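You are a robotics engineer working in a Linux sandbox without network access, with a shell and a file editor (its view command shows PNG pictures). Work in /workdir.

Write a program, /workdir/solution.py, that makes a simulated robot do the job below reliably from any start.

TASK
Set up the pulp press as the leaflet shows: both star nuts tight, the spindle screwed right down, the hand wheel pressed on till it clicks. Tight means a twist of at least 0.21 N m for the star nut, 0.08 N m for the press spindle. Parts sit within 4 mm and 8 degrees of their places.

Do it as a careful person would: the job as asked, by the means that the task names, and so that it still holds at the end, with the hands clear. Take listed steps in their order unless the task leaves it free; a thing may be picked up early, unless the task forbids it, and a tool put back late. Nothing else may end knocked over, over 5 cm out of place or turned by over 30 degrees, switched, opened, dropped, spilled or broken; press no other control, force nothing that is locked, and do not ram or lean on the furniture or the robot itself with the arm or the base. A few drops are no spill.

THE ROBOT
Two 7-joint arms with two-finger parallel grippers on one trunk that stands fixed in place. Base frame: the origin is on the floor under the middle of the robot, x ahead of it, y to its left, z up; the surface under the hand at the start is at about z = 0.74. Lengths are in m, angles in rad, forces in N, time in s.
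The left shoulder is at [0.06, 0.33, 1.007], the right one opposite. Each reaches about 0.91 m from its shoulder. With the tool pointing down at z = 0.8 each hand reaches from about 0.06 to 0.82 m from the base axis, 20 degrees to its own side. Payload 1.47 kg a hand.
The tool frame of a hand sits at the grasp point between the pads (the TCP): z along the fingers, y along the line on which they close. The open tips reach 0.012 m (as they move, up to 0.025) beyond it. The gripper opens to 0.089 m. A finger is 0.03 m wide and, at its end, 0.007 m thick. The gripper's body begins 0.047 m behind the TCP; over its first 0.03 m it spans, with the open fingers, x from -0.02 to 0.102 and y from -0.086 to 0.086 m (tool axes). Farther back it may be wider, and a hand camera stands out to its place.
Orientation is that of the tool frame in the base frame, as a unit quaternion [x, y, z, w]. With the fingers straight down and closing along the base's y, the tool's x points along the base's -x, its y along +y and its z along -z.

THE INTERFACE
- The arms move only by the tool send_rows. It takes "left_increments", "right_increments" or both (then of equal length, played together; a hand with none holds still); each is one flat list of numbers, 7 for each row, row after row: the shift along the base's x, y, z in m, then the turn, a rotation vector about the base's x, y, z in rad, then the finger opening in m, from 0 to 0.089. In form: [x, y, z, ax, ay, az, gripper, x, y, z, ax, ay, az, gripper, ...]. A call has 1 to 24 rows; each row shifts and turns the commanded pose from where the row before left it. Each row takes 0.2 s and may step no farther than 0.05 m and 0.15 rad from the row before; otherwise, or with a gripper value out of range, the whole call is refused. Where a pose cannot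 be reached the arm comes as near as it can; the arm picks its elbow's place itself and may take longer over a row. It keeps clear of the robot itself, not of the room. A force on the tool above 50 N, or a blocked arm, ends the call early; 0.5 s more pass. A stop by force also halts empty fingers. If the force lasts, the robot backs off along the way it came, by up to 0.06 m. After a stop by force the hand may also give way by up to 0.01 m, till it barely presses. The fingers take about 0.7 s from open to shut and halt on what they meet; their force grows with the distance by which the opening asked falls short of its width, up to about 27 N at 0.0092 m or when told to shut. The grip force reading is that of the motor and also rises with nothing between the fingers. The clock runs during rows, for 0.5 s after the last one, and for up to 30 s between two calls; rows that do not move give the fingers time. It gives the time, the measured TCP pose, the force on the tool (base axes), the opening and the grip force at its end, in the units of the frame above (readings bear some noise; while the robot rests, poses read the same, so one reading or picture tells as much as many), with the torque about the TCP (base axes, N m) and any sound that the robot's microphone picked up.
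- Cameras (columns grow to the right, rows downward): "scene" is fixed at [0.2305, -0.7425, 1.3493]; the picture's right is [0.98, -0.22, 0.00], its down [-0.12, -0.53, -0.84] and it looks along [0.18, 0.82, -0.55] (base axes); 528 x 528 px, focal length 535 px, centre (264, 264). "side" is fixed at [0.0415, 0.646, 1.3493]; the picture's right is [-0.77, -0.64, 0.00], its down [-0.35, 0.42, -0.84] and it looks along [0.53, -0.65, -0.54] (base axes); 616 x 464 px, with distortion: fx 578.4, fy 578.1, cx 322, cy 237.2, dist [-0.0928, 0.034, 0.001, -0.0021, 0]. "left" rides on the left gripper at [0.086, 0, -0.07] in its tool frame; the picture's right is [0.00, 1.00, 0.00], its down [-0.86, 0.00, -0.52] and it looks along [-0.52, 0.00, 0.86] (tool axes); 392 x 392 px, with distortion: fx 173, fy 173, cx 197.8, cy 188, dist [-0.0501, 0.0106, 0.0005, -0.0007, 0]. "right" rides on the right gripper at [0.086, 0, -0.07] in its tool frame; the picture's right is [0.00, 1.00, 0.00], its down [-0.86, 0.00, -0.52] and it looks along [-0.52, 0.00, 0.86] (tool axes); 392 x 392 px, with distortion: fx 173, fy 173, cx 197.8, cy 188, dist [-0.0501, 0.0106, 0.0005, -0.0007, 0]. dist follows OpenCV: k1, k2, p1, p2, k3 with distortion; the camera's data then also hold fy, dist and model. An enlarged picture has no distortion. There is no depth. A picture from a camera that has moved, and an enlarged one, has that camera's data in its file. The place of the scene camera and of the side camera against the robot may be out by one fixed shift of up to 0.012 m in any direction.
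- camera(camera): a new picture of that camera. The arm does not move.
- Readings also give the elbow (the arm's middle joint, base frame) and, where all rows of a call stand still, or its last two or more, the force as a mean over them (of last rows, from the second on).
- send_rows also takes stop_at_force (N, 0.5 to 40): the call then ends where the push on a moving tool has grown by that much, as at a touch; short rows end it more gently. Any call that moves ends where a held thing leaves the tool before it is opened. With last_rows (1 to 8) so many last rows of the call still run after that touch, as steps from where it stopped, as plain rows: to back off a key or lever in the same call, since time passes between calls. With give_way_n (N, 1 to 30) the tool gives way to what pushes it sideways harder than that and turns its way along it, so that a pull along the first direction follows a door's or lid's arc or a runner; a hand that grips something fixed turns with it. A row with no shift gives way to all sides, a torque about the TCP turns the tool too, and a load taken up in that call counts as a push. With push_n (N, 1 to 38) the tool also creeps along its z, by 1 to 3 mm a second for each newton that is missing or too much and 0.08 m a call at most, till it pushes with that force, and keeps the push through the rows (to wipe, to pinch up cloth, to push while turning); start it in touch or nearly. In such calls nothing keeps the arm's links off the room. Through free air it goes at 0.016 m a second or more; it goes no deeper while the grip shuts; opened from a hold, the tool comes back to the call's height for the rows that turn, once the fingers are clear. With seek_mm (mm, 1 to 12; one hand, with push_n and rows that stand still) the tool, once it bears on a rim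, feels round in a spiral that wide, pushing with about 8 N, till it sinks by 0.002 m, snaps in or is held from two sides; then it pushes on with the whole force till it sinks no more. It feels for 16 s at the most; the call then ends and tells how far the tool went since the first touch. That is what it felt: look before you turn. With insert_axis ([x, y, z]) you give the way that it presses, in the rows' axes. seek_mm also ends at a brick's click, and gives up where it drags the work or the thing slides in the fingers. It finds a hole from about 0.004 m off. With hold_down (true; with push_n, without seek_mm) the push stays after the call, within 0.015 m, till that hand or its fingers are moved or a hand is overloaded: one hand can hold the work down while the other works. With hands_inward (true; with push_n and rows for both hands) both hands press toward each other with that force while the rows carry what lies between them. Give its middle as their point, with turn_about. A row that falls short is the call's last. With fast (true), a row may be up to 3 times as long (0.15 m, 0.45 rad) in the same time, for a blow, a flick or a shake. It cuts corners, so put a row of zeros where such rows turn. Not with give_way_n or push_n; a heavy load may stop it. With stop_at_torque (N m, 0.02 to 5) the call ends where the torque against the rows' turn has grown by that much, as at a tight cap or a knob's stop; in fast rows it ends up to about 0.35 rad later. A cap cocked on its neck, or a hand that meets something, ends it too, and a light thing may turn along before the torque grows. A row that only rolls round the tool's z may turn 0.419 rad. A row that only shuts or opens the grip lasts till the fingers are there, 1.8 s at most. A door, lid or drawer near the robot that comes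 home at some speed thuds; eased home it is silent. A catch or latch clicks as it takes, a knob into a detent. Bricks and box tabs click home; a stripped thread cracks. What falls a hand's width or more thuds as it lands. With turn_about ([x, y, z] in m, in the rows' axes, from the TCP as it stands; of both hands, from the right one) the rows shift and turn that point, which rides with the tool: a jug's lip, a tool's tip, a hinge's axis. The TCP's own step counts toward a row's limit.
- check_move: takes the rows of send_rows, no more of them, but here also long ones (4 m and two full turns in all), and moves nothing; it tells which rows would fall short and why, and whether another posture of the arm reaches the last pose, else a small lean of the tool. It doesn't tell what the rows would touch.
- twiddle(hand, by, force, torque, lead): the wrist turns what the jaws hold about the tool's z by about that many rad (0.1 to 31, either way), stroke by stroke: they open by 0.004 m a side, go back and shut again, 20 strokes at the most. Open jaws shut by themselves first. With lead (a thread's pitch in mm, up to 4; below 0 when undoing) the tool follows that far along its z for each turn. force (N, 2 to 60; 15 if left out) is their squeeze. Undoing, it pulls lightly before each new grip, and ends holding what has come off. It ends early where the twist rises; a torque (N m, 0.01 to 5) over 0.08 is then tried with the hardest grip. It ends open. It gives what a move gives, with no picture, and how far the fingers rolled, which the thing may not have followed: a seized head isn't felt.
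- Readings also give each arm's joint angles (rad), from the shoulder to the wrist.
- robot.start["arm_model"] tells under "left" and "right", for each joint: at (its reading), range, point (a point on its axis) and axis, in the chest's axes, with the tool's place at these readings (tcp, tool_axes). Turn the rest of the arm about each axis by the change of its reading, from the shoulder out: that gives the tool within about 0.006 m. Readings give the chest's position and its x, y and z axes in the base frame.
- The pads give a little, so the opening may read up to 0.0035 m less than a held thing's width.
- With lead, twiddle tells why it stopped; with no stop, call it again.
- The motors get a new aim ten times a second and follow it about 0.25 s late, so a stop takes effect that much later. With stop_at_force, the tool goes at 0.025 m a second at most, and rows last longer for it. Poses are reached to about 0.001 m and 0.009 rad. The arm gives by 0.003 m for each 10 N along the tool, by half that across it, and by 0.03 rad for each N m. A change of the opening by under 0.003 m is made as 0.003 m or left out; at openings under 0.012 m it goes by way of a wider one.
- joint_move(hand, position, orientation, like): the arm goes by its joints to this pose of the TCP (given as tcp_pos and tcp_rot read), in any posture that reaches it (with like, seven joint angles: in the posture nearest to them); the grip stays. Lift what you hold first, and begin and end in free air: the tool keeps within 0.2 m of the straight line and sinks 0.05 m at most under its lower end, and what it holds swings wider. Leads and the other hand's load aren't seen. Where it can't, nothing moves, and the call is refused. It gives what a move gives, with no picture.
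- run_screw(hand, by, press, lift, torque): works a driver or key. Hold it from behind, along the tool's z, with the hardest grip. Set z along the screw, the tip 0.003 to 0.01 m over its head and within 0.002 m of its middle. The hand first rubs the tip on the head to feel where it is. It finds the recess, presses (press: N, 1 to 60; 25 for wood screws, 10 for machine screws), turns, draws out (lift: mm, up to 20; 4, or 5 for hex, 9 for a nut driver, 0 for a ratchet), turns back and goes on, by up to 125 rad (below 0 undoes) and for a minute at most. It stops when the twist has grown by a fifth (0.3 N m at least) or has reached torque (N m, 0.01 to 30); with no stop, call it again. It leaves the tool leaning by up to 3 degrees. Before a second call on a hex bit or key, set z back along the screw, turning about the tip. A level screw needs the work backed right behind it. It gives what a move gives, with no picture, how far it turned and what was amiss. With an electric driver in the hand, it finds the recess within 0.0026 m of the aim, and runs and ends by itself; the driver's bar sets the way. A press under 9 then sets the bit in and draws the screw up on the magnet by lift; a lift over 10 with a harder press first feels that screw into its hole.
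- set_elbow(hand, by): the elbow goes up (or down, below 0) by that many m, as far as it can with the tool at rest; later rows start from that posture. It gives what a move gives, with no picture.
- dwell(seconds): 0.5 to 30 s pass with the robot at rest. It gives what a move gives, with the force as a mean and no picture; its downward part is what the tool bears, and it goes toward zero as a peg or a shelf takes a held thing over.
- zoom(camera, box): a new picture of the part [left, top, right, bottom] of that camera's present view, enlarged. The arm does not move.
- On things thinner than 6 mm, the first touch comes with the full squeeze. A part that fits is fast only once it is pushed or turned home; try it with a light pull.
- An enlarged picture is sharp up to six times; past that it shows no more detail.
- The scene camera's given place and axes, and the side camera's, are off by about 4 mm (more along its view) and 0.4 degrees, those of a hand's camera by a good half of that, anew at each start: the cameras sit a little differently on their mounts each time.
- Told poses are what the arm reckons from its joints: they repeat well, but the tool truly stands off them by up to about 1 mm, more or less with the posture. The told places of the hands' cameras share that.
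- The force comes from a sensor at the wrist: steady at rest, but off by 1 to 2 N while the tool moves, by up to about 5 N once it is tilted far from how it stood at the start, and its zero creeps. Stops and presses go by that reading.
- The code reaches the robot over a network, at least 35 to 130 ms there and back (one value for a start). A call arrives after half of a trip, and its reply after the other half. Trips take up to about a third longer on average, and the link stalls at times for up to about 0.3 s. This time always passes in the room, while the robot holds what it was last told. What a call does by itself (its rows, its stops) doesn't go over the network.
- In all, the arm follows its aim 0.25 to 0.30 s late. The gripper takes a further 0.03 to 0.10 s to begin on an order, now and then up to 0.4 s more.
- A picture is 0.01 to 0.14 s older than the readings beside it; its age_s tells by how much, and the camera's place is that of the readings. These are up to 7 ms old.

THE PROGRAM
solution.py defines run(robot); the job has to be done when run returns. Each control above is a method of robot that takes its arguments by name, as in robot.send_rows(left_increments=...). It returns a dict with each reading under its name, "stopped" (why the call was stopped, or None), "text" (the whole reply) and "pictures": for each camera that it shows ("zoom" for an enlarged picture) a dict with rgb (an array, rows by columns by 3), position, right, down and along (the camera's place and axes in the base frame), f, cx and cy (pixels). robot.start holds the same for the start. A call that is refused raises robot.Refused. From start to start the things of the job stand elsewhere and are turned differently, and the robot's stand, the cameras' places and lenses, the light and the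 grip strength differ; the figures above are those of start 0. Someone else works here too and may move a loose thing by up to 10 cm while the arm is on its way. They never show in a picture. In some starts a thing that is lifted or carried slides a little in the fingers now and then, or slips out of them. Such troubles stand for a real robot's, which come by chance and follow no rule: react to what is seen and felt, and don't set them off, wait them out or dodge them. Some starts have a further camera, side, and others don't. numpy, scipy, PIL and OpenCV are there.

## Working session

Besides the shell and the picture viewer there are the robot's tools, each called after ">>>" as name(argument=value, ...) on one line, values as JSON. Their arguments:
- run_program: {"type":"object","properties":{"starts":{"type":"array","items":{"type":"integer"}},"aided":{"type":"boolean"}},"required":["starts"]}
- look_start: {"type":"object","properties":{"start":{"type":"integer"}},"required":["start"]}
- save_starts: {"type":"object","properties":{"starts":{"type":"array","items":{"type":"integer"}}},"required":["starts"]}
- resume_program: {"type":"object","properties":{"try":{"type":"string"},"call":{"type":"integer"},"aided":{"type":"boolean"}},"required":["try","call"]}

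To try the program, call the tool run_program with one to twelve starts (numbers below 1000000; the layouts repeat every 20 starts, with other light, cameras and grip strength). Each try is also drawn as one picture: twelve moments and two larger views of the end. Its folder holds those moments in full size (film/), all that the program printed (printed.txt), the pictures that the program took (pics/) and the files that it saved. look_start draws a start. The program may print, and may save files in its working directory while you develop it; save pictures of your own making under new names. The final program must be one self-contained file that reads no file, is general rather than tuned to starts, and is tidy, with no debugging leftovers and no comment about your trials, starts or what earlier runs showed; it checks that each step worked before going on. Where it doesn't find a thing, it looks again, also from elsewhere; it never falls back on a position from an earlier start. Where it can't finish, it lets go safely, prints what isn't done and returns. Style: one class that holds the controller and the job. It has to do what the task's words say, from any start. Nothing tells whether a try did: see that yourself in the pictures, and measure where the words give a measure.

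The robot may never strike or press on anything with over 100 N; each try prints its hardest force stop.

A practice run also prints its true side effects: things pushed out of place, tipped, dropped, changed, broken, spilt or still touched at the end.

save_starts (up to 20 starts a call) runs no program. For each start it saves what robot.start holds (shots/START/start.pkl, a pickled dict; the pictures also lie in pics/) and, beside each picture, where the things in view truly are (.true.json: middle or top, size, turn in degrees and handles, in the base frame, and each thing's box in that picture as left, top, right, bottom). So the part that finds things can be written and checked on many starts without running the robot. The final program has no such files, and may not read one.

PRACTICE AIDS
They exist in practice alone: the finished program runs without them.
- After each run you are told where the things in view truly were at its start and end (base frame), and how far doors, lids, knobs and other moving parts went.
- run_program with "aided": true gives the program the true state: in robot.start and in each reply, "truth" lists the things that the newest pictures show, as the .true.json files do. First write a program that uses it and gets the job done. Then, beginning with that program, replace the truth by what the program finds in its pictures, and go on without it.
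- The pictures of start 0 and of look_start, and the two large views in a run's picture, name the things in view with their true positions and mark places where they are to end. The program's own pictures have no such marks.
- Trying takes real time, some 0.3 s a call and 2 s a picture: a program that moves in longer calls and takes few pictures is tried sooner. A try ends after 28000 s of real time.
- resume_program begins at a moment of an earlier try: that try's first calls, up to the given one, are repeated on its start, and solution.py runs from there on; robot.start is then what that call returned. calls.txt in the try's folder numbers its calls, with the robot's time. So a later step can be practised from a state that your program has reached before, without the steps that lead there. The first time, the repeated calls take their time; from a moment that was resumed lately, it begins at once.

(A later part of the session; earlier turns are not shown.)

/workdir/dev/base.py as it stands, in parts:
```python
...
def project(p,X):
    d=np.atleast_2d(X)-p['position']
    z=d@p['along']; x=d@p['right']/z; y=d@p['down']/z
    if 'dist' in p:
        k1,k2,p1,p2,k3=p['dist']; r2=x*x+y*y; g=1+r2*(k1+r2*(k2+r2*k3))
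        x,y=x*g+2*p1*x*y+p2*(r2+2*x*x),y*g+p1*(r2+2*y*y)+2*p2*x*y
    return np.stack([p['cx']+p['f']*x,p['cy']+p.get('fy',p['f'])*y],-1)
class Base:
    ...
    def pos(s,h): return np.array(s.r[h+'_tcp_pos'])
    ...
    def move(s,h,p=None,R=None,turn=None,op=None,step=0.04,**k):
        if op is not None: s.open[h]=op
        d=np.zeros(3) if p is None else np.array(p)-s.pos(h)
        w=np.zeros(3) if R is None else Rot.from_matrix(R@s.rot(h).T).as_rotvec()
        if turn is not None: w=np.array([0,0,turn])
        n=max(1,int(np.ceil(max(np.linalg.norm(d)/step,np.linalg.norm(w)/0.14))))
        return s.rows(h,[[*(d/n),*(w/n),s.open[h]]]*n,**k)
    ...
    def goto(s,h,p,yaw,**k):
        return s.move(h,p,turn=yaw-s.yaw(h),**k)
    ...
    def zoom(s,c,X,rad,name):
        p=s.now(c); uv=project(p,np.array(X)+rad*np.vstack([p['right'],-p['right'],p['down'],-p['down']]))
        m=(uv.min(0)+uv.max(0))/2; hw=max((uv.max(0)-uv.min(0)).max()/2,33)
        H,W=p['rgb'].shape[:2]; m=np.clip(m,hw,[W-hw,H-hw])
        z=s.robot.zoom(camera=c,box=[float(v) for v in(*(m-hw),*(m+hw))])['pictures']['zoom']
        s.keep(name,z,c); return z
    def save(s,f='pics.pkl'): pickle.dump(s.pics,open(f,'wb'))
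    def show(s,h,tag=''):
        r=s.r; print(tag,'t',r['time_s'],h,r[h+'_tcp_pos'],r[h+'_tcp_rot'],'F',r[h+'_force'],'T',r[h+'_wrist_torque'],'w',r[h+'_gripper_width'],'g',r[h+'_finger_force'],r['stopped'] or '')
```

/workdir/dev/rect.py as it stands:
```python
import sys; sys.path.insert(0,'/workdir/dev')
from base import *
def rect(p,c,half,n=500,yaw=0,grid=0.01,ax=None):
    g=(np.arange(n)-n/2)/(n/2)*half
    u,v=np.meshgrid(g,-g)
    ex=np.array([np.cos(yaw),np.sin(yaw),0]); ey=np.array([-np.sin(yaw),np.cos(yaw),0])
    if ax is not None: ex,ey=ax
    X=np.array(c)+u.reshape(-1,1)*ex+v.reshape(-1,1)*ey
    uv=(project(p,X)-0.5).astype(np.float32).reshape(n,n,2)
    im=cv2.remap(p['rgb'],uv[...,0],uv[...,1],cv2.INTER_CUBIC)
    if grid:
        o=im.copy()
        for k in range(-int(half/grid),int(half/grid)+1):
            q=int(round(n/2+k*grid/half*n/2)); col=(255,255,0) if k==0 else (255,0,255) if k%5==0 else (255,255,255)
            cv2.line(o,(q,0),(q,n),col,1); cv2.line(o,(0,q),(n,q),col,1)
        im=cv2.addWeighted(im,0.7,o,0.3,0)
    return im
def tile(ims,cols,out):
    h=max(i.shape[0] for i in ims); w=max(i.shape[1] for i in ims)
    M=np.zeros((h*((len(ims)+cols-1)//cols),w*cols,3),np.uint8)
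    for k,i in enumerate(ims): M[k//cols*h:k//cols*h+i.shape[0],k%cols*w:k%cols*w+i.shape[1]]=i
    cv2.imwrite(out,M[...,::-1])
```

View /workdir/dev/a.png

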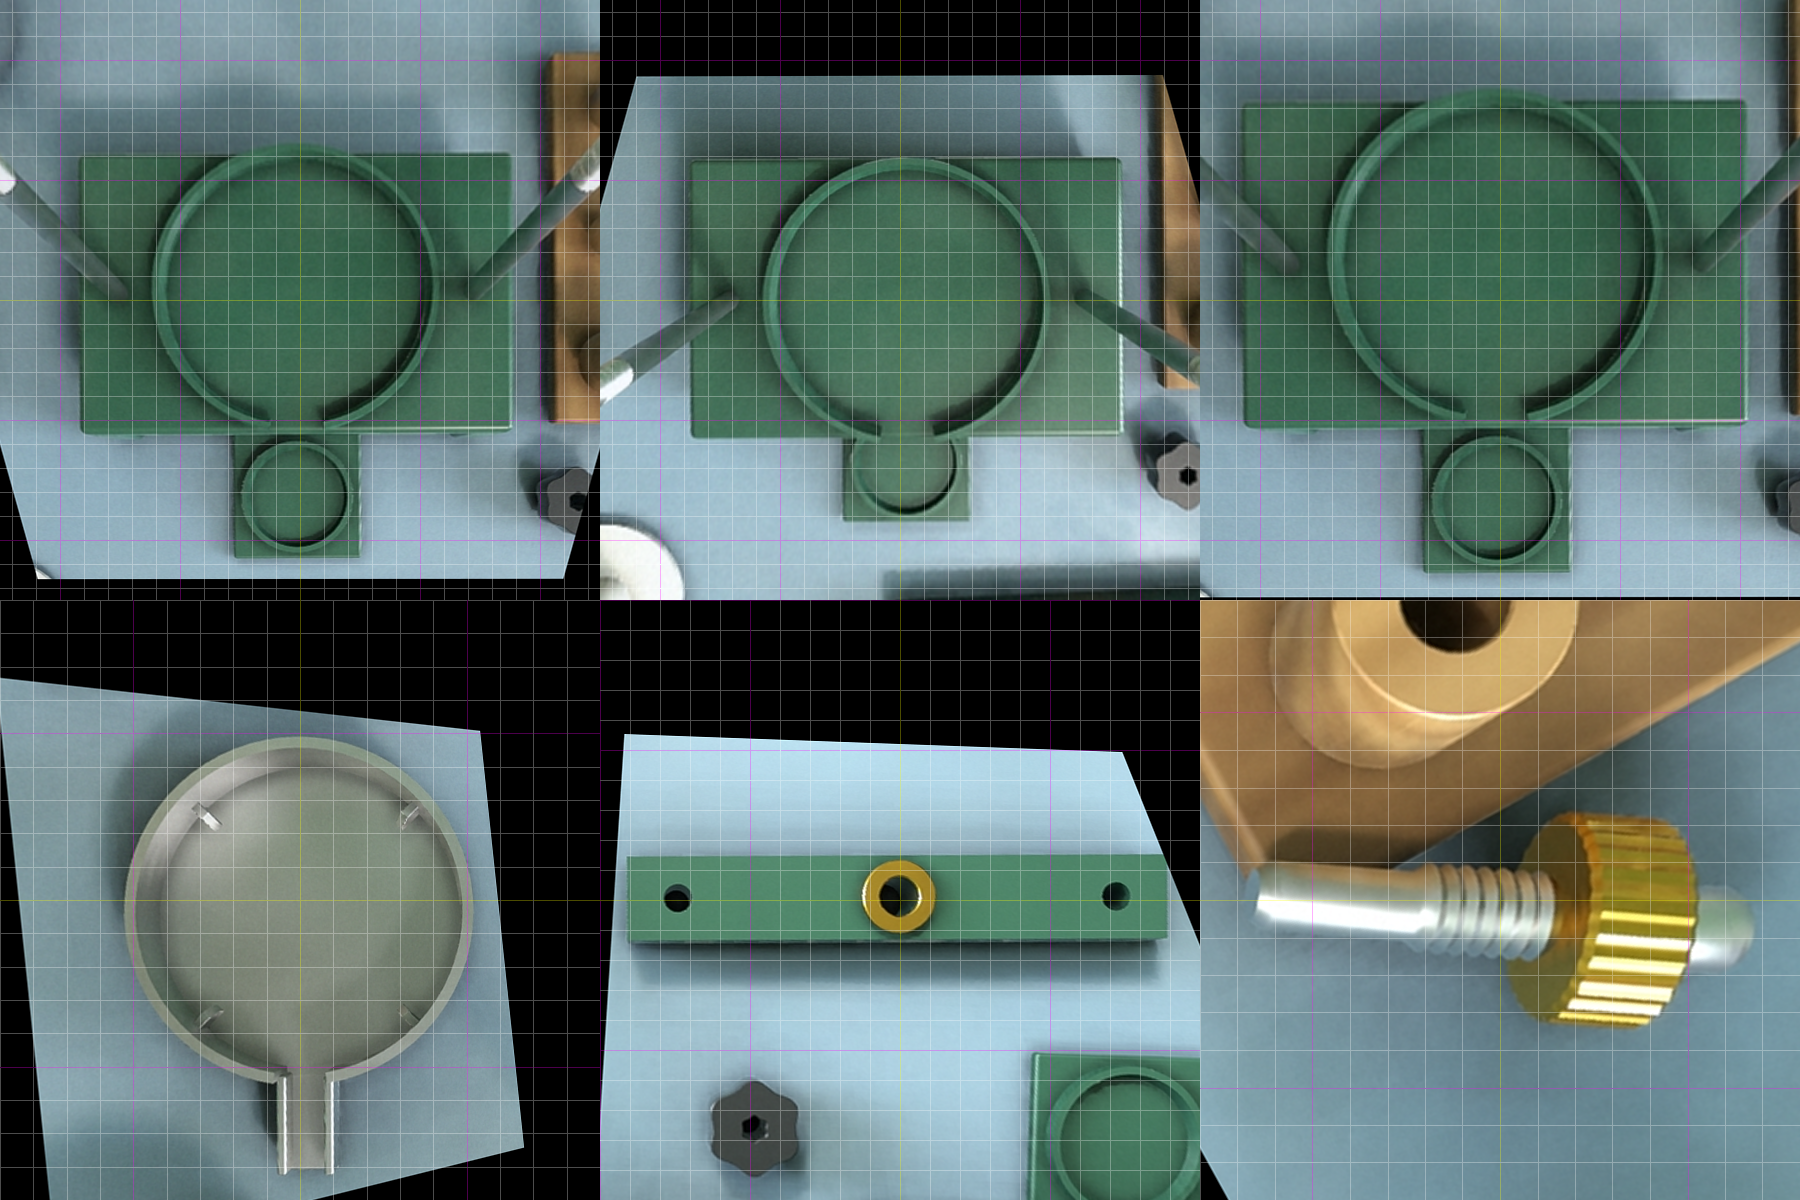

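```bash
cd /workdir; cat > dev/metro.py <<'E'
import sys; sys.path.insert(0,'/workdir/dev')
from rect import *
from scipy.optimize import least_squares
def circ(c,r,n=48,a0=0,a1=2*np.pi):
    a=a0+(np.arange(n)+.5)/n*(a1-a0); z=0*a
    return np.array(c)+r*np.stack([np.cos(a),np.sin(a),z],1),np.stack([-np.sin(a),np.cos(a),z],1)
def seg(a,b,n=16):
    a,b=np.array(a,float),np.array(b,float); t=((np.arange(n)+.5)/n)[:,None]
    return a+t*(b-a),np.tile((b-a)/np.linalg.norm(b-a),(n,1))
def cat(*c): return np.vstack([a for a,b in c]),np.vstack([b for a,b in c])
def place(m,x,y,z,yaw):
    R=Rot.from_euler('z',yaw).as_matrix(); return m[0]@R.T+[x,y,z],m[1]@R.T
def fixcam(p,e):
    q=dict(p); R=p['R']; D=R@Rot.from_rotvec(e[3:]).as_matrix()@R.T
    q['position']=p['position']+R@e[:3]
    for k in('right','down','along'): q[k]=D@p[k]
    return q
def edges(p,X,T,reach):
    uv=project(p,X); t=project(p,X+1e-4*T)-uv; t/=np.linalg.norm(t,axis=1,keepdims=True); n=t[:,::-1]*[1,-1]
    s=np.arange(-reach-1.5,reach+1.6,0.5)
    g=(uv[:,None,None]+n[:,None,None]*s[None,:,None,None]+t[:,None,None]*np.array([-1.5,0,1.5])[None,None,:,None]-0.5).astype(np.float32)
    im=cv2.GaussianBlur(p['rgb'].astype(np.float32),(0,0),0.7)
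    c=cv2.remap(im,g[...,0].reshape(len(X),-1),g[...,1].reshape(len(X),-1),cv2.INTER_LINEAR).reshape(len(X),len(s),3,3).mean(2)
    d=np.linalg.norm(c[:,2:]-c[:,:-2],axis=2); s=s[1:-1]
    pk=np.zeros_like(d); pk[:,1:-1]=np.where((d[:,1:-1]>=d[:,2:])&(d[:,1:-1]>=d[:,:-2]),d[:,1:-1],0)
    k=np.clip((pk*np.exp(-(s/reach)**2)).argmax(1),1,len(s)-2); i=np.arange(len(X))
    a,b,cc=d[i,k-1],d[i,k],d[i,k+1]; off=s[k]+0.25*(a-cc)/np.minimum(a-2*b+cc,-1e-6)
    H,W=im.shape[:2]; ok=(pk[i,k]>3)&(uv.min(1)>reach+3)&(uv[:,0]<W-reach-3)&(uv[:,1]<H-reach-3)
    return uv+n*off[:,None],n,ok*np.minimum(pk[i,k]/12,1)
def solve(items,par,fixed,reaches,prior=None):
    # items: (pic, fn(par)->(X,T)); camera error in par e0..e5
    keys=[k for k in par if k not in fixed]
    def un(v): return {**par,**dict(zip(keys,v))}
    def cam(p,q): return fixcam(p,np.array([q.get('e%d'%i,0) for i in range(6)]))
    v=np.array([par[k] for k in keys],float)
    for reach in reaches:
        q=un(v); M=[]
        for p,f in items:
            X,T=f(q); c=cam(p,q); sc=p['f']/np.median((X-p['position'])@p['along'])
            M.append(edges(c,X,T,max(2,reach*sc))+(sc,))
        def res(v):
            q=un(v); r=[((project(cam(p,q),f(q)[0])-m)*n).sum(1)*w for (p,f),(m,n,w,sc) in zip(items,M)]
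            return np.concatenate(r+[np.array([q.get('e%d'%i,0)/s*0.3 for i,s in enumerate([.003]*3+[.006]*3)])])
        o=least_squares(res,v,loss='cauchy',f_scale=max(0.4,reach*500),x_scale=1e-3); v=o.x
    q=un(v); print('med res px',np.median(np.abs(o.fun[o.fun!=0])).round(3),{k:round(float(q[k])*1000,2) for k in keys})
    return q,cam
def draw(p,X,k=2):
    im=cv2.resize(p['rgb'],None,fx=k,fy=k,interpolation=cv2.INTER_CUBIC)
    for u in project(p,X): cv2.circle(im,(int(u[0]*k),int(u[1]*k)),1,(255,0,255),-1)
    return im
E
python3 - <<'E'
import sys; sys.path.insert(0,'/workdir/dev')
from metro import *
P=pickle.load(open('runs/003_start0/pics.pkl','rb'))
par=dict(x=0.511,y=0.02,yaw=-np.pi/2,hx=0.09,hy=0.058,zt=0.788,ro=0.058,ri=0.055,zr=0.794,rod=0.073,zrod=0.908,rr=0.003,ty=-0.085,tro=0.027,tri=0.024,tz=0.749,tw=0.031,te=-0.116,tzt=0.744,**{'e%d'%i:0 for i in range(6)})
def W(f): return lambda q: place(f(q),q['x'],q['y'],0,q['yaw'])
box=lambda q: cat(*[seg([a*q['hx'],b*q['hy'],q['zt']],[c*q['hx'],d*q['hy'],q['zt']]) for a,b,c,d in[(1,-1,1,1),(-1,-1,-1,1),(1,1,.4,1),(-1,1,-.4,1),(1,-1,.4,-1),(-1,-1,-.4,-1)]])
ring=lambda q: cat(circ([0,0,q['zr']],q['ro'],60,-1.2,4.35),circ([0,0,q['zr']],q['ri'],60,-1.2,4.35))
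tab=lambda q: cat(circ([0,q['ty'],q['tz']],q['tro']),circ([0,q['ty'],q['tz']],q['tri']),seg([-q['tw'],q['te'],q['tzt']],[q['tw'],q['te'],q['tzt']]),seg([-q['tw'],q['te'],q['tzt']],[-q['tw'],-.07,q['tzt']]),seg([q['tw'],q['te'],q['tzt']],[q['tw'],-.07,q['tzt']]))
items=[]
for k in range(4):
    items+=[(P[f'stand{k}'],W(box))]
q,cam=solve(items,par,[k for k in par if k not in('x','y','yaw','e0','e1')],[.004,.003,.002,.001])
for k in range(4):
    items+=[(P[f'rodA{k}'],W(lambda q:circ([-q['rod'],0,q['zrod']],q['rr']))),(P[f'rodB{k}'],W(lambda q:circ([q['rod'],0,q['zrod']],q['rr'])))]
q,cam=solve(items,q,[k for k in par if k not in('x','y','yaw','e0','e1','e2','e3','e4','e5','zt')],[.002,.002,.001,.001,.0005])
for k in range(4):
    items+=[(P[f'ring{k}'],W(ring))]
    if k!=2: items+=[(P[f'tab{k}'],W(tab))]
q,cam=solve(items,q,['zrod'],[.002,.0015,.001,.001,.0005,.0005])
pickle.dump(q,open('dev/qL.pkl','wb'))
tile([draw(cam(p,q),f(q)[0],1) for p,f in items],5,'dev/a.png')
E
```

```text
med res px 0.213 {'x': 512.84, 'y': 20.06, 'yaw': -1565.19, 'e0': 0.92, 'e1': -2.17}
med res px 0.304 {'x': 512.88, 'y': 18.13, 'yaw': -1688.04, 'zt': 787.08, 'e0': -0.47, 'e1': 5.18, 'e2': 1.33, 'e3': -0.23, 'e4': 2.88, 'e5': 123.31}
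med res px 0.172 {'x': 513.21, 'y': 18.41, 'yaw': -1667.38, 'hx': 91.84, 'hy': 59.1, 'zt': 785.29, 'ro': 58.88, 'ri': 56.22, 'zr': 794.54, 'rod': 74.86, 'rr': 3.05, 'ty': -88.04, 'tro': 27.17, 'tri': 24.51, 'tz': 745.37, 'tw': 31.41, 'te': -118.61, 'tzt': 740.51, 'e0': 1.21, 'e1': 3.79, 'e2': -2.26, 'e3': -1.3, 'e4': 2.45, 'e5': 101.81}
```

View /workdir/dev/a.png

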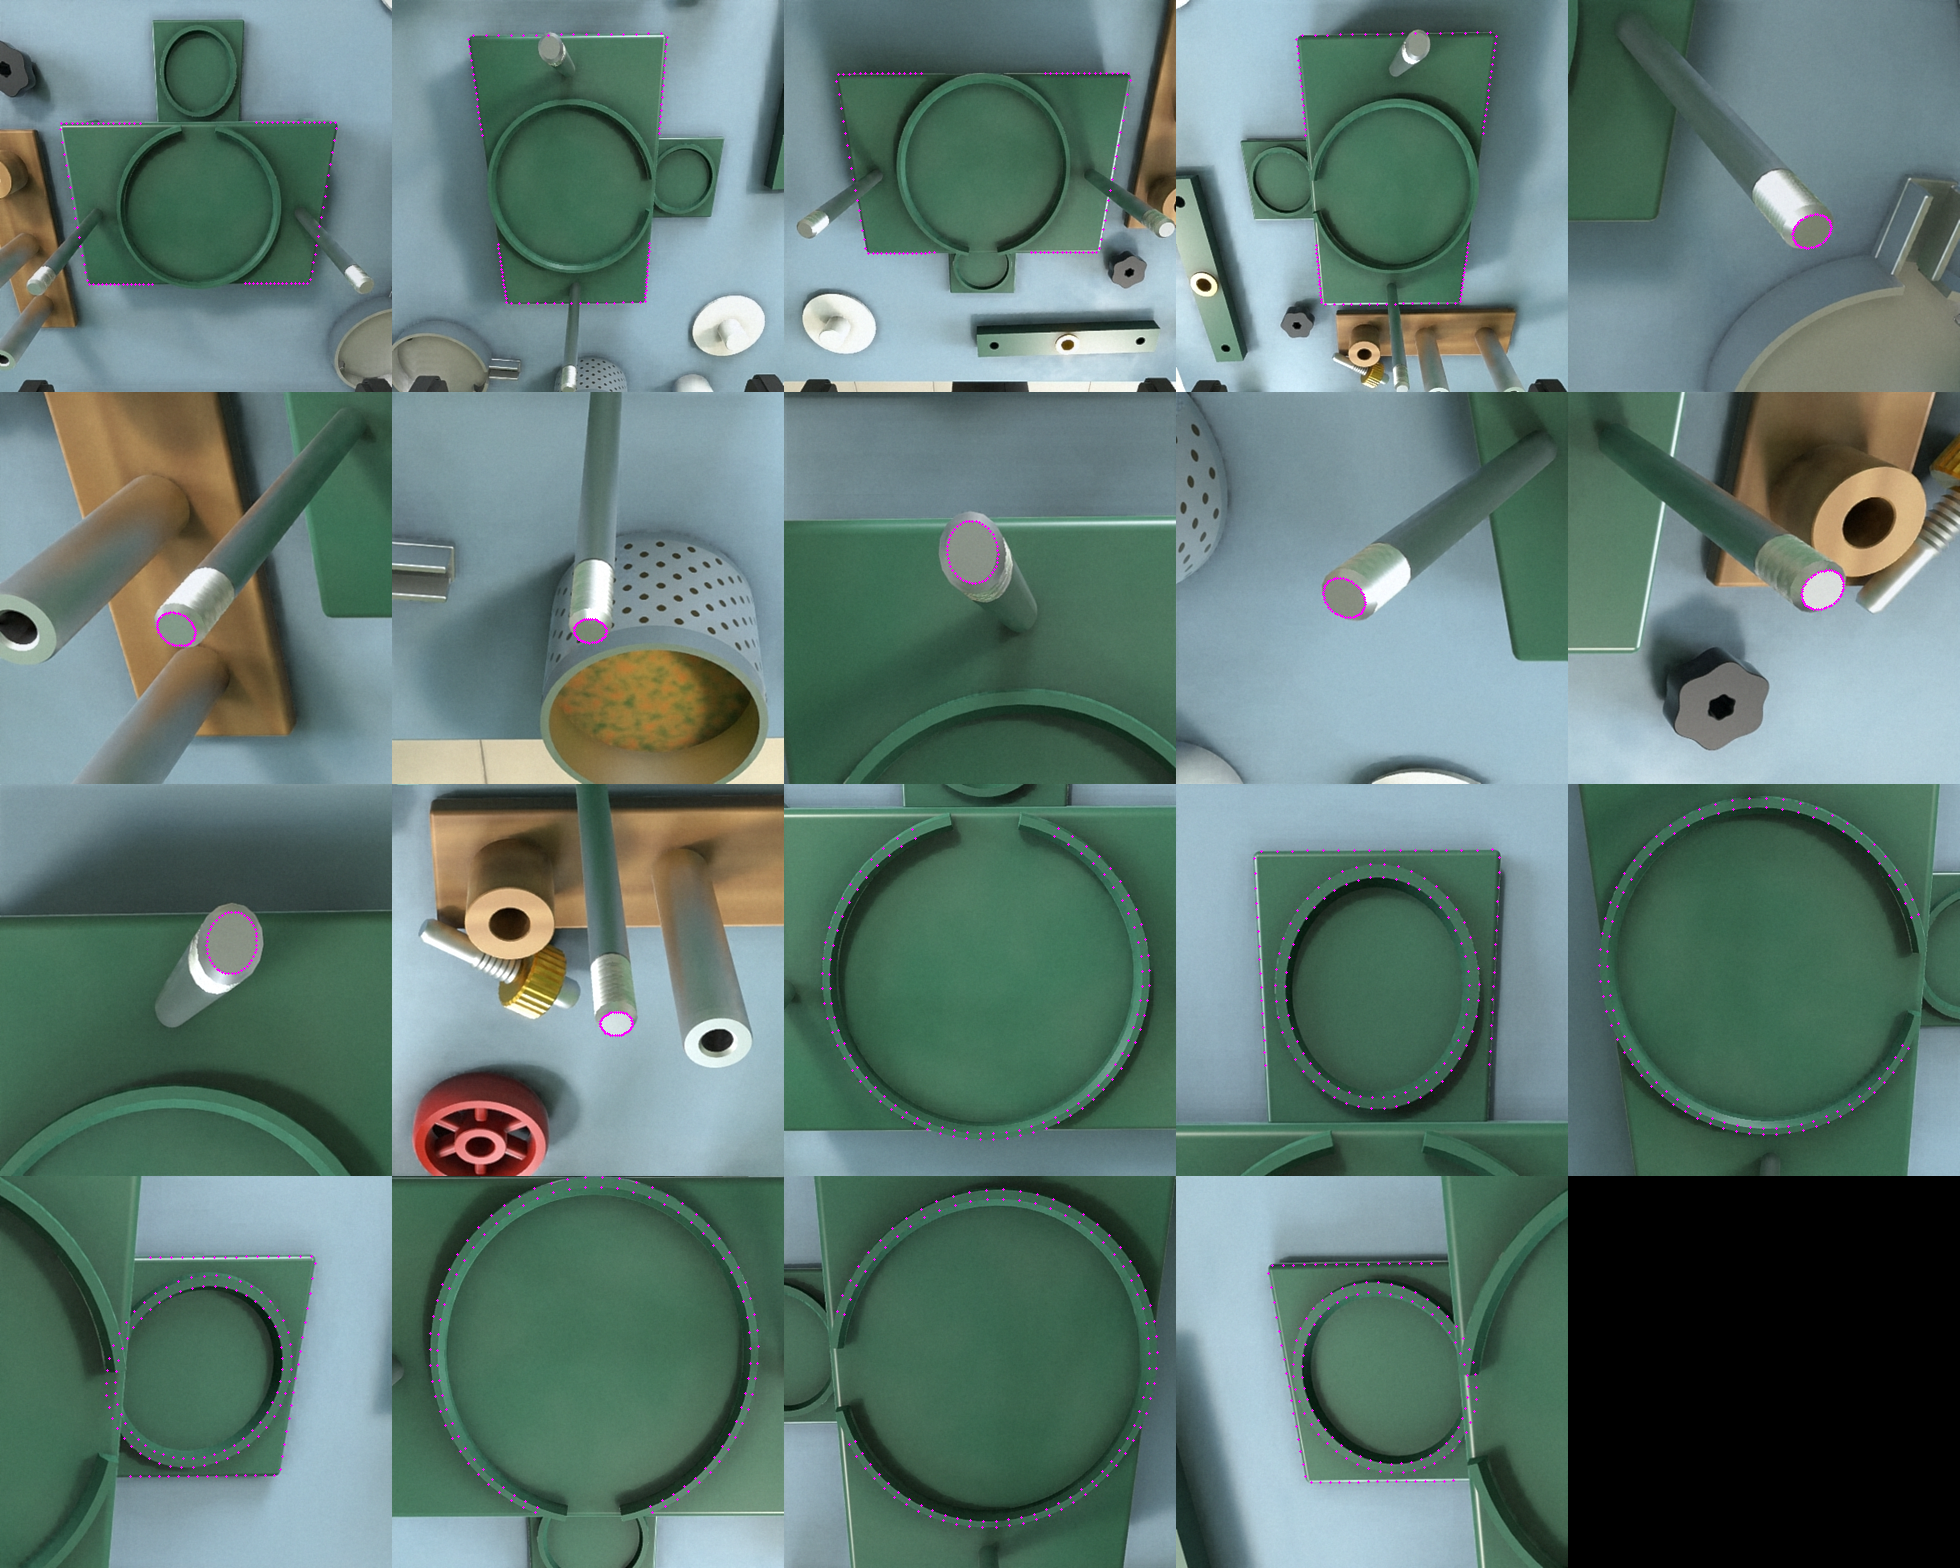

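```bash
cd /workdir; python3 - <<'E'
import sys; sys.path.insert(0,'/workdir/dev')
from metro import *
P=pickle.load(open('runs/003_start0/pics.pkl','rb'))
par=dict(x=0.5128,y=0.02,yaw=-np.pi/2,hx=0.09,hy=0.058,zt=0.788,ro=0.058,ri=0.055,zr=0.796,rod=0.073,zrod=0.908,rr=0.003,ty=-0.086,tro=0.0267,tri=0.024,tz=0.749,tw=0.031,te=-0.116,tzt=0.744,**{'e%d'%i:0 for i in range(6)})
par['e0']=.001;par['e1']=-.002
def W(f): return lambda q: place(f(q),q['x'],q['y'],0,q['yaw'])
box=lambda q: cat(*[seg([a*q['hx'],b*q['hy'],q['zt']],[c*q['hx'],d*q['hy'],q['zt']]) for a,b,c,d in[(1,-1,1,1),(-1,-1,-1,1),(1,1,.4,1),(-1,1,-.4,1),(1,-1,.4,-1),(-1,-1,-.4,-1)]])
ring=lambda q: cat(circ([0,0,q['zr']],q['ro'],60,-1.2,4.35),circ([0,0,q['zr']],q['ri'],60,-1.2,4.35))
tab=lambda q: cat(circ([0,q['ty'],q['tz']],q['tro']),circ([0,q['ty'],q['tz']],q['tri']),seg([-q['tw'],q['te'],q['tzt']],[q['tw'],q['te'],q['tzt']]),seg([-q['tw'],q['te'],q['tzt']],[-q['tw'],-.07,q['tzt']]),seg([q['tw'],q['te'],q['tzt']],[q['tw'],-.07,q['tzt']]))
items=[]
for k in range(4):
    items+=[(P[f'stand{k}'],W(box))]
    items+=[(P[f'rodA{k}'],W(lambda q:circ([-q['rod'],0,q['zrod']],q['rr']))),(P[f'rodB{k}'],W(lambda q:circ([q['rod'],0,q['zrod']],q['rr'])))]
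q,cam=solve(items,par,[k for k in par if k not in('x','y','yaw','e0','e1','e2','e3','e4','zt')],[.002,.002,.001,.001,.0005])
for k in range(4):
    items+=[(P[f'ring{k}'],W(ring))]
    if k!=2: items+=[(P[f'tab{k}'],W(tab))]
q,cam=solve(items,q,['zrod','rod','e5'],[.002,.0015,.001,.001,.0005,.0005])
pickle.dump(q,open('dev/qL.pkl','wb'))
eL=np.array([q['e%d'%i] for i in range(6)])
# radial/height scan for bodies of revolution
def scan(pics,c,rs,zs,top=10):
    S=np.zeros((len(rs),len(zs)))
    for p in pics:
        im=cv2.GaussianBlur(p['rgb'].astype(np.float32),(0,0),0.7); gx=cv2.Sobel(im,-1,1,0)/8; gy=cv2.Sobel(im,-1,0,1)/8
        for i,r in enumerate(rs):
            for j,z in enumerate(zs):
                X,T=circ([c[0],c[1],z],r,90); uv=project(p,X); t=project(p,X+1e-4*T)-uv; t/=np.linalg.norm(t,axis=1,keepdims=True)
                m=(uv-.5).astype(np.float32)[None]
                g=cv2.remap(gx,m,None,1)[0]*t[:,1:]-cv2.remap(gy,m,None,1)[0]*t[:,:1]
                S[i,j]+=np.sqrt(np.minimum(np.linalg.norm(g,axis=1),15)).mean()
    from scipy.ndimage import maximum_filter
    I=np.argwhere(S==maximum_filter(S,5)); I=I[np.argsort(-S[I[:,0],I[:,1]])][:top]
    print([(round(rs[i]*1e3,1),round((zs[j]-.74)*1e3,1),round(S[i,j],1)) for i,j in I])
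np.set_printoptions(legacy='1.25')
def obj(names,c,circles,e,R,Z):
    par=dict(x=c[0],y=c[1],**{'e%d'%i:e[i] for i in range(6)})
    for i,(r,z) in enumerate(circles): par[f'r{i}']=r; par[f'z{i}']=z+.74
    f=lambda q: cat(*[circ([q['x'],q['y'],q[f'z{i}']],q[f'r{i}']) for i in range(len(circles))])
    it=[(P[n],f) for n in names]; print(names)
    q,cam=solve(it,par,[k for k in par if k not in 'xy'],[.003,.002,.001])
    q,cam=solve(it,q,['e%d'%i for i in range(6)],[.001,.001,.0005])
    scan([cam(P[n],q) for n in names],[q['x'],q['y']],np.arange(R[0],R[1],.0002),np.arange(0.74,0.74+Z,.0005))
    return q
obj(['pan0','pan1'],[.6605,.2074],[(.052,.024),(.049,.024)],eL,(.035,.055),.028)
obj(['basket0','basket1'],[.501,.242],[(.0395,.06),(.037,.06)],eL,(.03,.042),.063)
obj(['cup0','cup1'],[.387,.249],[(.0238,.04),(.0215,.04)],eL,(.012,.026),.043)
obj(['plate0','plate1'],[.361,.164],[(.036,.005),(.009,.03)],eL,(.005,.038),.033)
# right camera: calibrate on wheel+bush+col
par=dict(bx=.347,by=-.065,bz=.759,bo=.012,bi=.0066,cx=.55,cy=-.128,cz=.836,co=.009,ci=.0054,wx=.475,wy=-.265,wz=.756,w1=.0045,w2=.009,w3=.0225,w4=.027,yaw=np.radians(92),hz=.756,hr=.0046,hd=.073,**{'e%d'%i:0 for i in range(6)})
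it=[]
for k in range(3):
    it+=[(P[f'bush{k}'],lambda q:cat(circ([q['bx'],q['by'],q['bz']],q['bo']),circ([q['bx'],q['by'],q['bz']],q['bi']))),
    (P[f'col{k}'],lambda q:cat(circ([q['cx'],q['cy'],q['cz']],q['co']),circ([q['cx'],q['cy'],q['cz']],q['ci']))),
    (P[f'beam{k}'],lambda q:place(cat(circ([q['hd'],0,q['hz']],q['hr']),circ([-q['hd'],0,q['hz']],q['hr'])),q['bx'],q['by'],0,q['yaw']))]
q,cam=solve(it,par,[k for k in par if k not in('bx','by','cx','cy','yaw','e0','e1','e2')],[.003,.003,.002,.001])
q,cam=solve(it,q,['cz','wx','wy','wz','w1','w2','w3','w4'],[.001,.001,.0005,.0005])
eR=np.array([q['e%d'%i] for i in range(6)])
pickle.dump((eL,eR),open('dev/e0.pkl','wb'))
obj(['bush0','bush1','bush2'],[.347,-.065],[(.012,.019),(.0066,.019)],eR,(.003,.014),.022)
obj(['col0','col1','col2'],[.55,-.128],[(.009,.096),(.0054,.096)],eR,(.003,.011),.1)
obj(['wheel0','wheel1','wheel2'],[.475,-.265],[(.0055,.016),(.0095,.016),(.023,.016)],eR,(.003,.031),.02)
obj(['peg0','peg1','peg2'],[.49,-.128],[(.015,.04),(.007,.04)],eR,(.003,.018),.045)
E
```

```text
med res px 0.288 {'x': 512.95, 'y': 19.78, 'yaw': -1565.28, 'zt': 787.0, 'e0': -0.5, 'e1': -2.2, 'e2': 1.28, 'e3': -0.22, 'e4': 4.25}
med res px 0.221 {'x': 512.91, 'y': 19.79, 'yaw': -1565.36, 'hx': 89.41, 'hy': 57.56, 'zt': 788.77, 'ro': 57.36, 'ri': 54.76, 'zr': 797.62, 'rr': 2.98, 'ty': -85.64, 'tro': 26.45, 'tri': 23.86, 'tz': 750.04, 'tw': 30.55, 'te': -115.36, 'tzt': 745.4, 'e0': -0.2, 'e1': -2.32, 'e2': 1.38, 'e3': -0.93, 'e4': 2.04}
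['pan0', 'pan1']
med res px 0.411 {'x': 658.99, 'y': 207.27}
med res px 0.072 {'x': 658.7, 'y': 207.15, 'r0': 51.79, 'z0': 764.86, 'r1': 48.52, 'z1': 764.88}
[(48.6, 25.0, 7.2), (51.8, 25.0, 7.0), (48.4, 5.5, 4.8), (53.8, 18.5, 4.6), (54.8, 16.5, 4.5), (48.6, 10.0, 4.5), (45.4, 13.0, 4.4), (49.2, 0.0, 4.3), (52.2, 14.5, 4.3), (52.2, 4.5, 4.3)]
['basket0', 'basket1']
med res px 0.981 {'x': 500.83, 'y': 241.3}
med res px 0.18 {'x': 500.99, 'y': 241.08, 'r0': 39.94, 'z0': 800.61, 'r1': 36.85, 'z1': 800.62}
[(36.8, 60.5, 6.4), (40.0, 60.5, 5.5), (40.0, 3.5, 4.5), (40.2, 8.0, 4.3), (36.8, 41.0, 4.2), (39.8, 0.0, 4.1), (40.4, 12.5, 4.1), (40.4, 14.5, 4.0), (40.2, 17.0, 4.0), (40.4, 32.0, 4.0)]
['cup0', 'cup1']
med res px 1.799 {'x': 386.84, 'y': 249.42}
med res px 0.189 {'x': 386.58, 'y': 248.99, 'r0': 24.04, 'z0': 779.68, 'r1': 21.76, 'z1': 782.3}
[(22.4, 41.0, 7.5), (24.0, 39.5, 7.1), (19.4, 33.5, 5.8), (19.4, 30.0, 5.4), (20.6, 2.0, 5.4), (21.8, 23.5, 5.3), (22.8, 26.0, 5.2), (22.6, 23.0, 5.2), (20.4, 25.5, 4.8), (17.6, 3.5, 4.8)]
['plate0', 'plate1']
med res px 1.32 {'x': 360.75, 'y': 164.19}
med res px 0.111 {'x': 360.78, 'y': 163.97, 'r0': 35.87, 'z0': 744.62, 'r1': 10.0, 'z1': 769.59}
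[(35.8, 4.5, 7.7), (35.8, 4.0, 7.7), (36.0, 3.5, 7.7), (35.8, 5.0, 7.7), (36.0, 4.0, 7.7), (36.0, 4.5, 7.7), (10.0, 29.5, 6.2), (11.0, 29.0, 5.8), (11.2, 5.0, 4.5), (11.2, 19.5, 4.3)]
med res px 0.388 {'bx': 347.38, 'by': -64.5, 'cx': 550.99, 'cy': -127.73, 'yaw': 1609.64, 'e0': -1.51, 'e1': 1.8, 'e2': -0.1}
med res px 0.167 {'bx': 344.23, 'by': -59.55, 'bz': 755.14, 'bo': 12.51, 'bi': 7.0, 'cx': 558.13, 'cy': -127.42, 'co': 10.02, 'ci': 5.86, 'yaw': 1603.83, 'hz': 752.76, 'hr': 4.81, 'hd': 76.74, 'e0': 0.44, 'e1': 1.59, 'e2': -9.93, 'e3': -1.92, 'e4': 0.07, 'e5': 6.46}
['bush0', 'bush1', 'bush2']
med res px 1.64 {'x': 347.95, 'y': -65.72}
med res px 0.714 {'x': 346.86, 'y': -64.67, 'r0': 12.91, 'z0': 753.98, 'r1': 6.69, 'z1': 754.51}
[(9.6, 21.5, 7.3), (6.8, 13.5, 6.6), (3.4, 2.0, 6.5), (4.2, 4.5, 6.5), (5.2, 7.5, 6.2), (3.0, 19.5, 5.7), (12.6, 13.5, 5.7), (3.8, 22.0, 5.5), (13.8, 22.0, 5.2), (4.6, 22.0, 5.2)]
['col0', 'col1', 'col2']
med res px 1.25 {'x': 552.76, 'y': -127.98}
med res px 0.582 {'x': 553.29, 'y': -128.13, 'r0': 8.89, 'z0': 835.36, 'r1': 5.09, 'z1': 835.43}
[(4.6, 99.5, 5.5), (7.2, 97.5, 4.6), (3.2, 99.0, 4.5), (10.8, 99.5, 4.0), (5.2, 95.0, 4.0), (10.6, 93.0, 3.8), (3.0, 92.5, 3.8), (9.0, 95.0, 3.8), (10.6, 96.0, 3.7), (10.4, 87.5, 3.4)]
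['wheel0', 'wheel1', 'wheel2']
med res px 1.424 {'x': 475.69, 'y': -267.1}
med res px 0.348 {'x': 477.63, 'y': -270.43, 'r0': 6.53, 'z0': 751.02, 'r1': 11.55, 'z1': 750.98, 'r2': 22.89, 'z2': 747.62}
[(6.4, 11.0, 11.6), (6.6, 11.0, 11.6), (6.6, 10.5, 11.6), (6.4, 11.5, 11.6), (6.6, 11.5, 11.6), (6.8, 11.0, 11.6), (11.4, 11.0, 11.5), (29.0, 11.5, 10.9), (24.6, 12.0, 10.7), (30.8, 7.5, 9.6)]
['peg0', 'peg1', 'peg2']
med res px 0.646 {'x': 493.92, 'y': -127.27}
med res px 0.114 {'x': 494.71, 'y': -127.35, 'r0': 15.77, 'z0': 776.59, 'r1': 7.07, 'z1': 776.94}
[(6.6, 38.0, 11.6), (6.8, 37.0, 11.6), (6.8, 36.0, 11.6), (6.8, 36.5, 11.6), (6.6, 37.0, 11.6), (6.6, 37.5, 11.6), (6.6, 36.5, 11.6), (7.0, 38.0, 11.6), (7.0, 37.5, 11.6), (7.0, 37.0, 11.6)]
```

```bash
cd /workdir; python3 - <<'E'
import sys; sys.path.insert(0,'/workdir/dev')
from metro import *
P=pickle.load(open('runs/003_start0/pics.pkl','rb'))
par=dict(bx=.347,by=-.065,bz=.759,bo=.012,bi=.0066,cx=.55,cy=-.128,cz=.836,co=.009,ci=.0054,yaw=np.radians(92),hz=.756,hr=.0046,hd=.073,wx=.475,wy=-.265,wz=.756,w1=.0063,w2=.011,w3=.0237,w4=.028,px=.49,py=-.128,pz=.78,po=.015,pi=.0066,**{'e%d'%i:0 for i in range(6)})
it=[]
for k in range(3):
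    it+=[(P[f'bush{k}'],lambda q:cat(circ([q['bx'],q['by'],q['bz']],q['bo']),circ([q['bx'],q['by'],q['bz']],q['bi']))),
    (P[f'col{k}'],lambda q:cat(circ([q['cx'],q['cy'],q['cz']],q['co']),circ([q['cx'],q['cy'],q['cz']],q['ci']))),
    (P[f'wheel{k}'],lambda q:cat(*[circ([q['wx'],q['wy'],q['wz']],q['w%d'%i]) for i in (1,2,3,4)])),
    (P[f'peg{k}'],lambda q:cat(circ([q['px'],q['py'],q['pz']],q['po']),circ([q['px'],q['py'],q['pz']],q['pi']))),
    (P[f'beam{k}'],lambda q:place(cat(circ([q['hd'],0,q['hz']],q['hr']),circ([-q['hd'],0,q['hz']],q['hr'])),q['bx'],q['by'],0,q['yaw']))]
par['e0']=-.0015;par['e1']=.0018
q,cam=solve(it,par,[k for k in par if k not in('bx','by','cx','cy','yaw','wx','wy','px','py','e0','e1')],[.002,.002,.001])
q,cam=solve(it,q,['cz','hd','e5','e2'],[.001,.001,.0005,.0005])
eR=np.array([q['e%d'%i] for i in range(6)]); qL=pickle.load(open('dev/qL.pkl','rb'))
pickle.dump((np.array([qL['e%d'%i] for i in range(6)]),eR),open('dev/e0.pkl','wb'))
E
cat dev/base.py > solution.py; cat >> solution.py <<'E'
def run(robot):
    b=Base(robot); rad=np.radians
    S=np.array([0.513,0.020]); sy=rad(-89.7); ex=np.array([np.cos(sy),np.sin(sy)]); ey=np.array([-ex[1],ex[0]])
    def say(h,t):
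        b.show(h,t); x=[l for l in b.r['text'].split('\n') if not l.startswith(('left_','right_','chest','time_s','truth')) and 'allow a turn' not in l]
        if x: print('    ',x)
    def fine(h,p,yaw):
        b.goto(h,p,yaw); b.goto(h,p,yaw)
    def pick(h,xy,z,yaw,op,name,up=0.96):
        b.goto(h,[*xy,up],yaw,op=op); fine(h,[*xy,z+0.04],yaw); b.move(h,[*xy,z],stop_at_force=8); say(h,name+' down')
        b.move(h,op=0.0); say(h,name+' grip'); b.move(h,[*xy,z+0.06],step=0.015); say(h,name+' lift'); b.move(h,[*xy,up]);b.cam(h,name+'_held'); b.zoom(h,b.pos(h)-[0,0,0.03],0.05,name+'_z')
    def put(h,xy,z,yaw,op,name,up=0.96,above=0.02):
        b.goto(h,[*xy,up],yaw); fine(h,[*xy,z+above],yaw); say(h,name+' above');b.cam(h,name+'_above')
        b.move(h,[*xy,z-0.006],stop_at_force=4,step=0.003); say(h,name+' put want %.4f'%z)
        b.move(h,op=op); say(h,name+' open'); b.move(h,[*xy,up])
    b.move('right',[0.35,-0.40,1.05])
    h='left'
    pick(h,[0.387,0.249],0.78,0,0.07,'cup'); put(h,S-0.0856*ey,0.784,0,0.07,'cup')
    py=rad(-96); c=np.array([0.6599,0.2073]); back=np.array([-np.sin(py),np.cos(py)])
    pick(h,c+0.0505*back,0.772,rad(84),0.03,'pan',up=0.98); put(h,S+0.0505*ey,0.82,rad(90.3),0.025,'pan',up=0.98)
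    pick(h,[0.501,0.2415],0.79,rad(45),0.089,'basket',up=1.0); put(h,S,0.842,rad(45),0.089,'basket',up=1.0,above=0.03)
    pick(h,[0.361,0.164],0.776,rad(0),0.045,'plate'); put(h,S,0.868,rad(0),0.035,'plate',above=0.03)
    b.move('left',[0.40,0.33,1.0])
    h='right'
    for k,(c,sg) in enumerate([([0.55,-0.128],1),([0.61,-0.128],-1)]):
        yw=rad(-90)
        pick(h,c,0.835,0,0.04,f'col{k}',up=1.02); put(h,S+sg*0.073*ex,0.873,0 if k==0 else 0,0.03,f'col{k}',up=1.02,above=0.13)
    pick(h,[0.347,-0.0648],0.767,rad(-88),0.055,'beam',up=0.97); put(h,S,0.901,rad(-89.7),0.045,'beam',up=0.97,above=0.045)
    b.cam(h,'end'); b.zoom('side',[*S,0.85],0.12,'side')
    b.save()
E
```

```text
med res px 0.443 {'bx': 347.42, 'by': -64.54, 'cx': 550.91, 'cy': -127.8, 'yaw': 1609.29, 'wx': 475.25, 'wy': -263.63, 'px': 490.71, 'py': -128.05, 'e0': -1.59, 'e1': 1.76}
med res px 0.225 {'bx': 347.46, 'by': -64.52, 'bz': 758.92, 'bo': 11.9, 'bi': 6.64, 'cx': 550.93, 'cy': -127.68, 'co': 9.5, 'ci': 5.55, 'yaw': 1610.53, 'hz': 756.61, 'hr': 4.56, 'wx': 475.56, 'wy': -264.08, 'wz': 755.06, 'w1': 6.21, 'w2': 10.96, 'w3': 23.48, 'w4': 27.57, 'px': 490.86, 'py': -128.02, 'pz': 779.51, 'po': 14.95, 'pi': 6.72, 'e0': -1.68, 'e1': 1.45, 'e3': -1.07, 'e4': 0.36}
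```

>>> run_program(starts=[0])

```text
start 0: the program ran to its end; ended at 170 s after 118 calls; force stops 0; side effects: none; picture: runs/004_start0/film.png
truly, at the start (base frame, m): press stand middle [0.484, 0.02, 0.824], turned -90.0 degrees; catch cup middle [0.387, 0.249, 0.76], turned -96.0 degrees; spouted pan middle [0.645, 0.209, 0.752], turned -96.0 degrees; pulp basket middle [0.501, 0.242, 0.77], turned -85.0 degrees; pressing plate middle [0.361, 0.164, 0.755], turned -86.0 degrees; press column middle [0.61, -0.128, 0.793], turned -90.0 degrees; press column middle [0.55, -0.128, 0.793], turned -90.0 degrees; press beam middle [0.347, -0.065, 0.749], turned 92.0 degrees; star nut middle [0.425, -0.11, 0.749], turned 92.0 degrees; star nut middle [0.353, -0.228, 0.749], turned -113.0 degrees; press spindle middle [0.486, -0.166, 0.755], turned -119.0 degrees; hand wheel middle [0.475, -0.265, 0.748], turned 28.0 degrees; kale shot bottle middle [0.43, -0.345, 0.78], turned -95.0 degrees; peg board middle [0.55, -0.128, 0.76], turned -90.0 degrees; ginger shot bottle middle [0.51, -0.345, 0.78], turned -85.0 degrees; beet shot bottle middle [0.59, -0.345, 0.78], turned -75.0 degrees
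truly, at the end (base frame, m): press stand middle [0.484, 0.02, 0.824], turned -90.0 degrees; catch cup middle [0.427, 0.02, 0.765], turned -97.0 degrees; spouted pan middle [0.5, 0.02, 0.802], turned -90.0 degrees; pulp basket middle [0.513, 0.02, 0.824], turned -85.0 degrees; pressing plate middle [0.356, 0.11, 0.755], turned -79.0 degrees; press column middle [0.587, 0.149, 0.783], turned 159.0 degrees; press column middle [0.514, -0.053, 0.833], turned -90.0 degrees; press beam middle [0.513, 0.02, 0.88], turned 90.0 degrees; star nut middle [0.425, -0.11, 0.749], turned 92.0 degrees; star nut middle [0.353, -0.228, 0.749], turned -113.0 degrees; press spindle middle [0.486, -0.166, 0.755], turned -120.0 degrees; hand wheel middle [0.475, -0.265, 0.748], turned 28.0 degrees; peg board middle [0.55, -0.128, 0.76], turned -90.0 degrees; pulp press leaflet middle [0.838, 0.076, 0.873], turned -92.0 degrees; ginger shot bottle middle [0.51, -0.345, 0.78], turned -85.0 degrees; beet shot bottle middle [0.59, -0.345, 0.78], turned -75.0 degrees
ht [0.6106, -0.1285, 0.8953] [0.0, 1.0, 0.001, -0.001] F [0.0, 0.1, -0.5] T [-0.01, -0.01, 0.0] w 0.0183 g 27.2 
col1 above t 138.7 right [0.5306, 0.0513, 1.0191] [-0.001, 1.0, 0.001, 0.003] F [0.2, -0.1, -0.6] T [0.02, 0.01, 0.0] w 0.0183 g 26.8 
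     ['right hand out of reach, approached as far as the arm can: row 1 (row 1: joint 1 at its end (1 is at the shoulder); short by 0.023 m and 0.0 rad)']
STOP stopped in row 8 (right hand): the force on the tool changed by as much as was asked; the commanded pose now lies on the row's line, as far along as the tool got
col1 put want 0.8730 t 146.6 right [0.5219, 0.0756, 0.9323] [-0.001, 1.0, 0.004, 0.003] F [0.1, -0.2, 0.6] T [0.06, 0.0, 0.0] w 0.0183 g 27.2 stopped in row 8 (right hand): the force on the tool changed by as much as was asked; the commanded pose now lies on the row's line, as far along as the tool got
     ["stopped in row 8 (right hand): the force on the tool changed by as much as was asked; the commanded pose now lies on the row's line, as far along as the tool got"]
col1 open t 147.7 right [0.5218, 0.0756, 0.9322] [-0.001, 1.0, 0.004, 0.003] F [-0.1, 0.1, -0.1] T [-0.01, -0.02, 0.0] w 0.0301 g 0.0 
beam down t 156.5 right [0.3478, -0.0649, 0.7678] [0.695, 0.719, 0.002, 0.004] F [-0.1, 0.2, -0.3] T [-0.02, -0.03, 0.0] w 0.0549 g 0.1 
beam grip t 158.3 right [0.3475, -0.0648, 0.768] [0.695, 0.719, 0.002, 0.004] F [-0.3, 0.4, -0.1] T [0.0, 0.0, 0.02] w 0.0279 g 27.6 
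beam lift t 159.7 right [0.3474, -0.0643, 0.8267] [0.695, 0.719, 0.002, 0.004] F [0.1, 0.3, -1.9] T [-0.04, 0.02, -0.01] w 0.0279 g 27.3 
beam above t 164.8 right [0.5134, 0.0202, 0.9455] [0.705, 0.71, 0.002, 0.005] F [0.1, 0.0, -2.0] T [0.0, 0.0, 0.0] w 0.0279 g 26.6 
STOP stopped in row 11 (right hand): the force on the tool changed by as much as was asked; the commanded pose now lies on the row's line, as far along as the tool got
beam put want 0.9010 t 167.7 right [0.5132, 0.0204, 0.9189] [0.705, 0.71, 0.002, 0.005] F [0.2, 0.3, -2.3] T [-0.05, 0.02, 0.0] w 0.0279 g 26.7 stopped in row 11 (right hand): the force on the tool changed by as much as was asked; the commanded pose now lies on the row's line, as far along as the tool got
     ["stopped in row 11 (right hand): the force on the tool changed by as much as was asked; the commanded pose now lies on the row's line, as far along as the tool got"]
beam open t 168.7 right [0.5132, 0.0205, 0.919] [0.704, 0.71, 0.002, 0.005] F [0.0, 0.4, -0.2] T [-0.06, -0.01, 0.0] w 0.045 g 0.0
```

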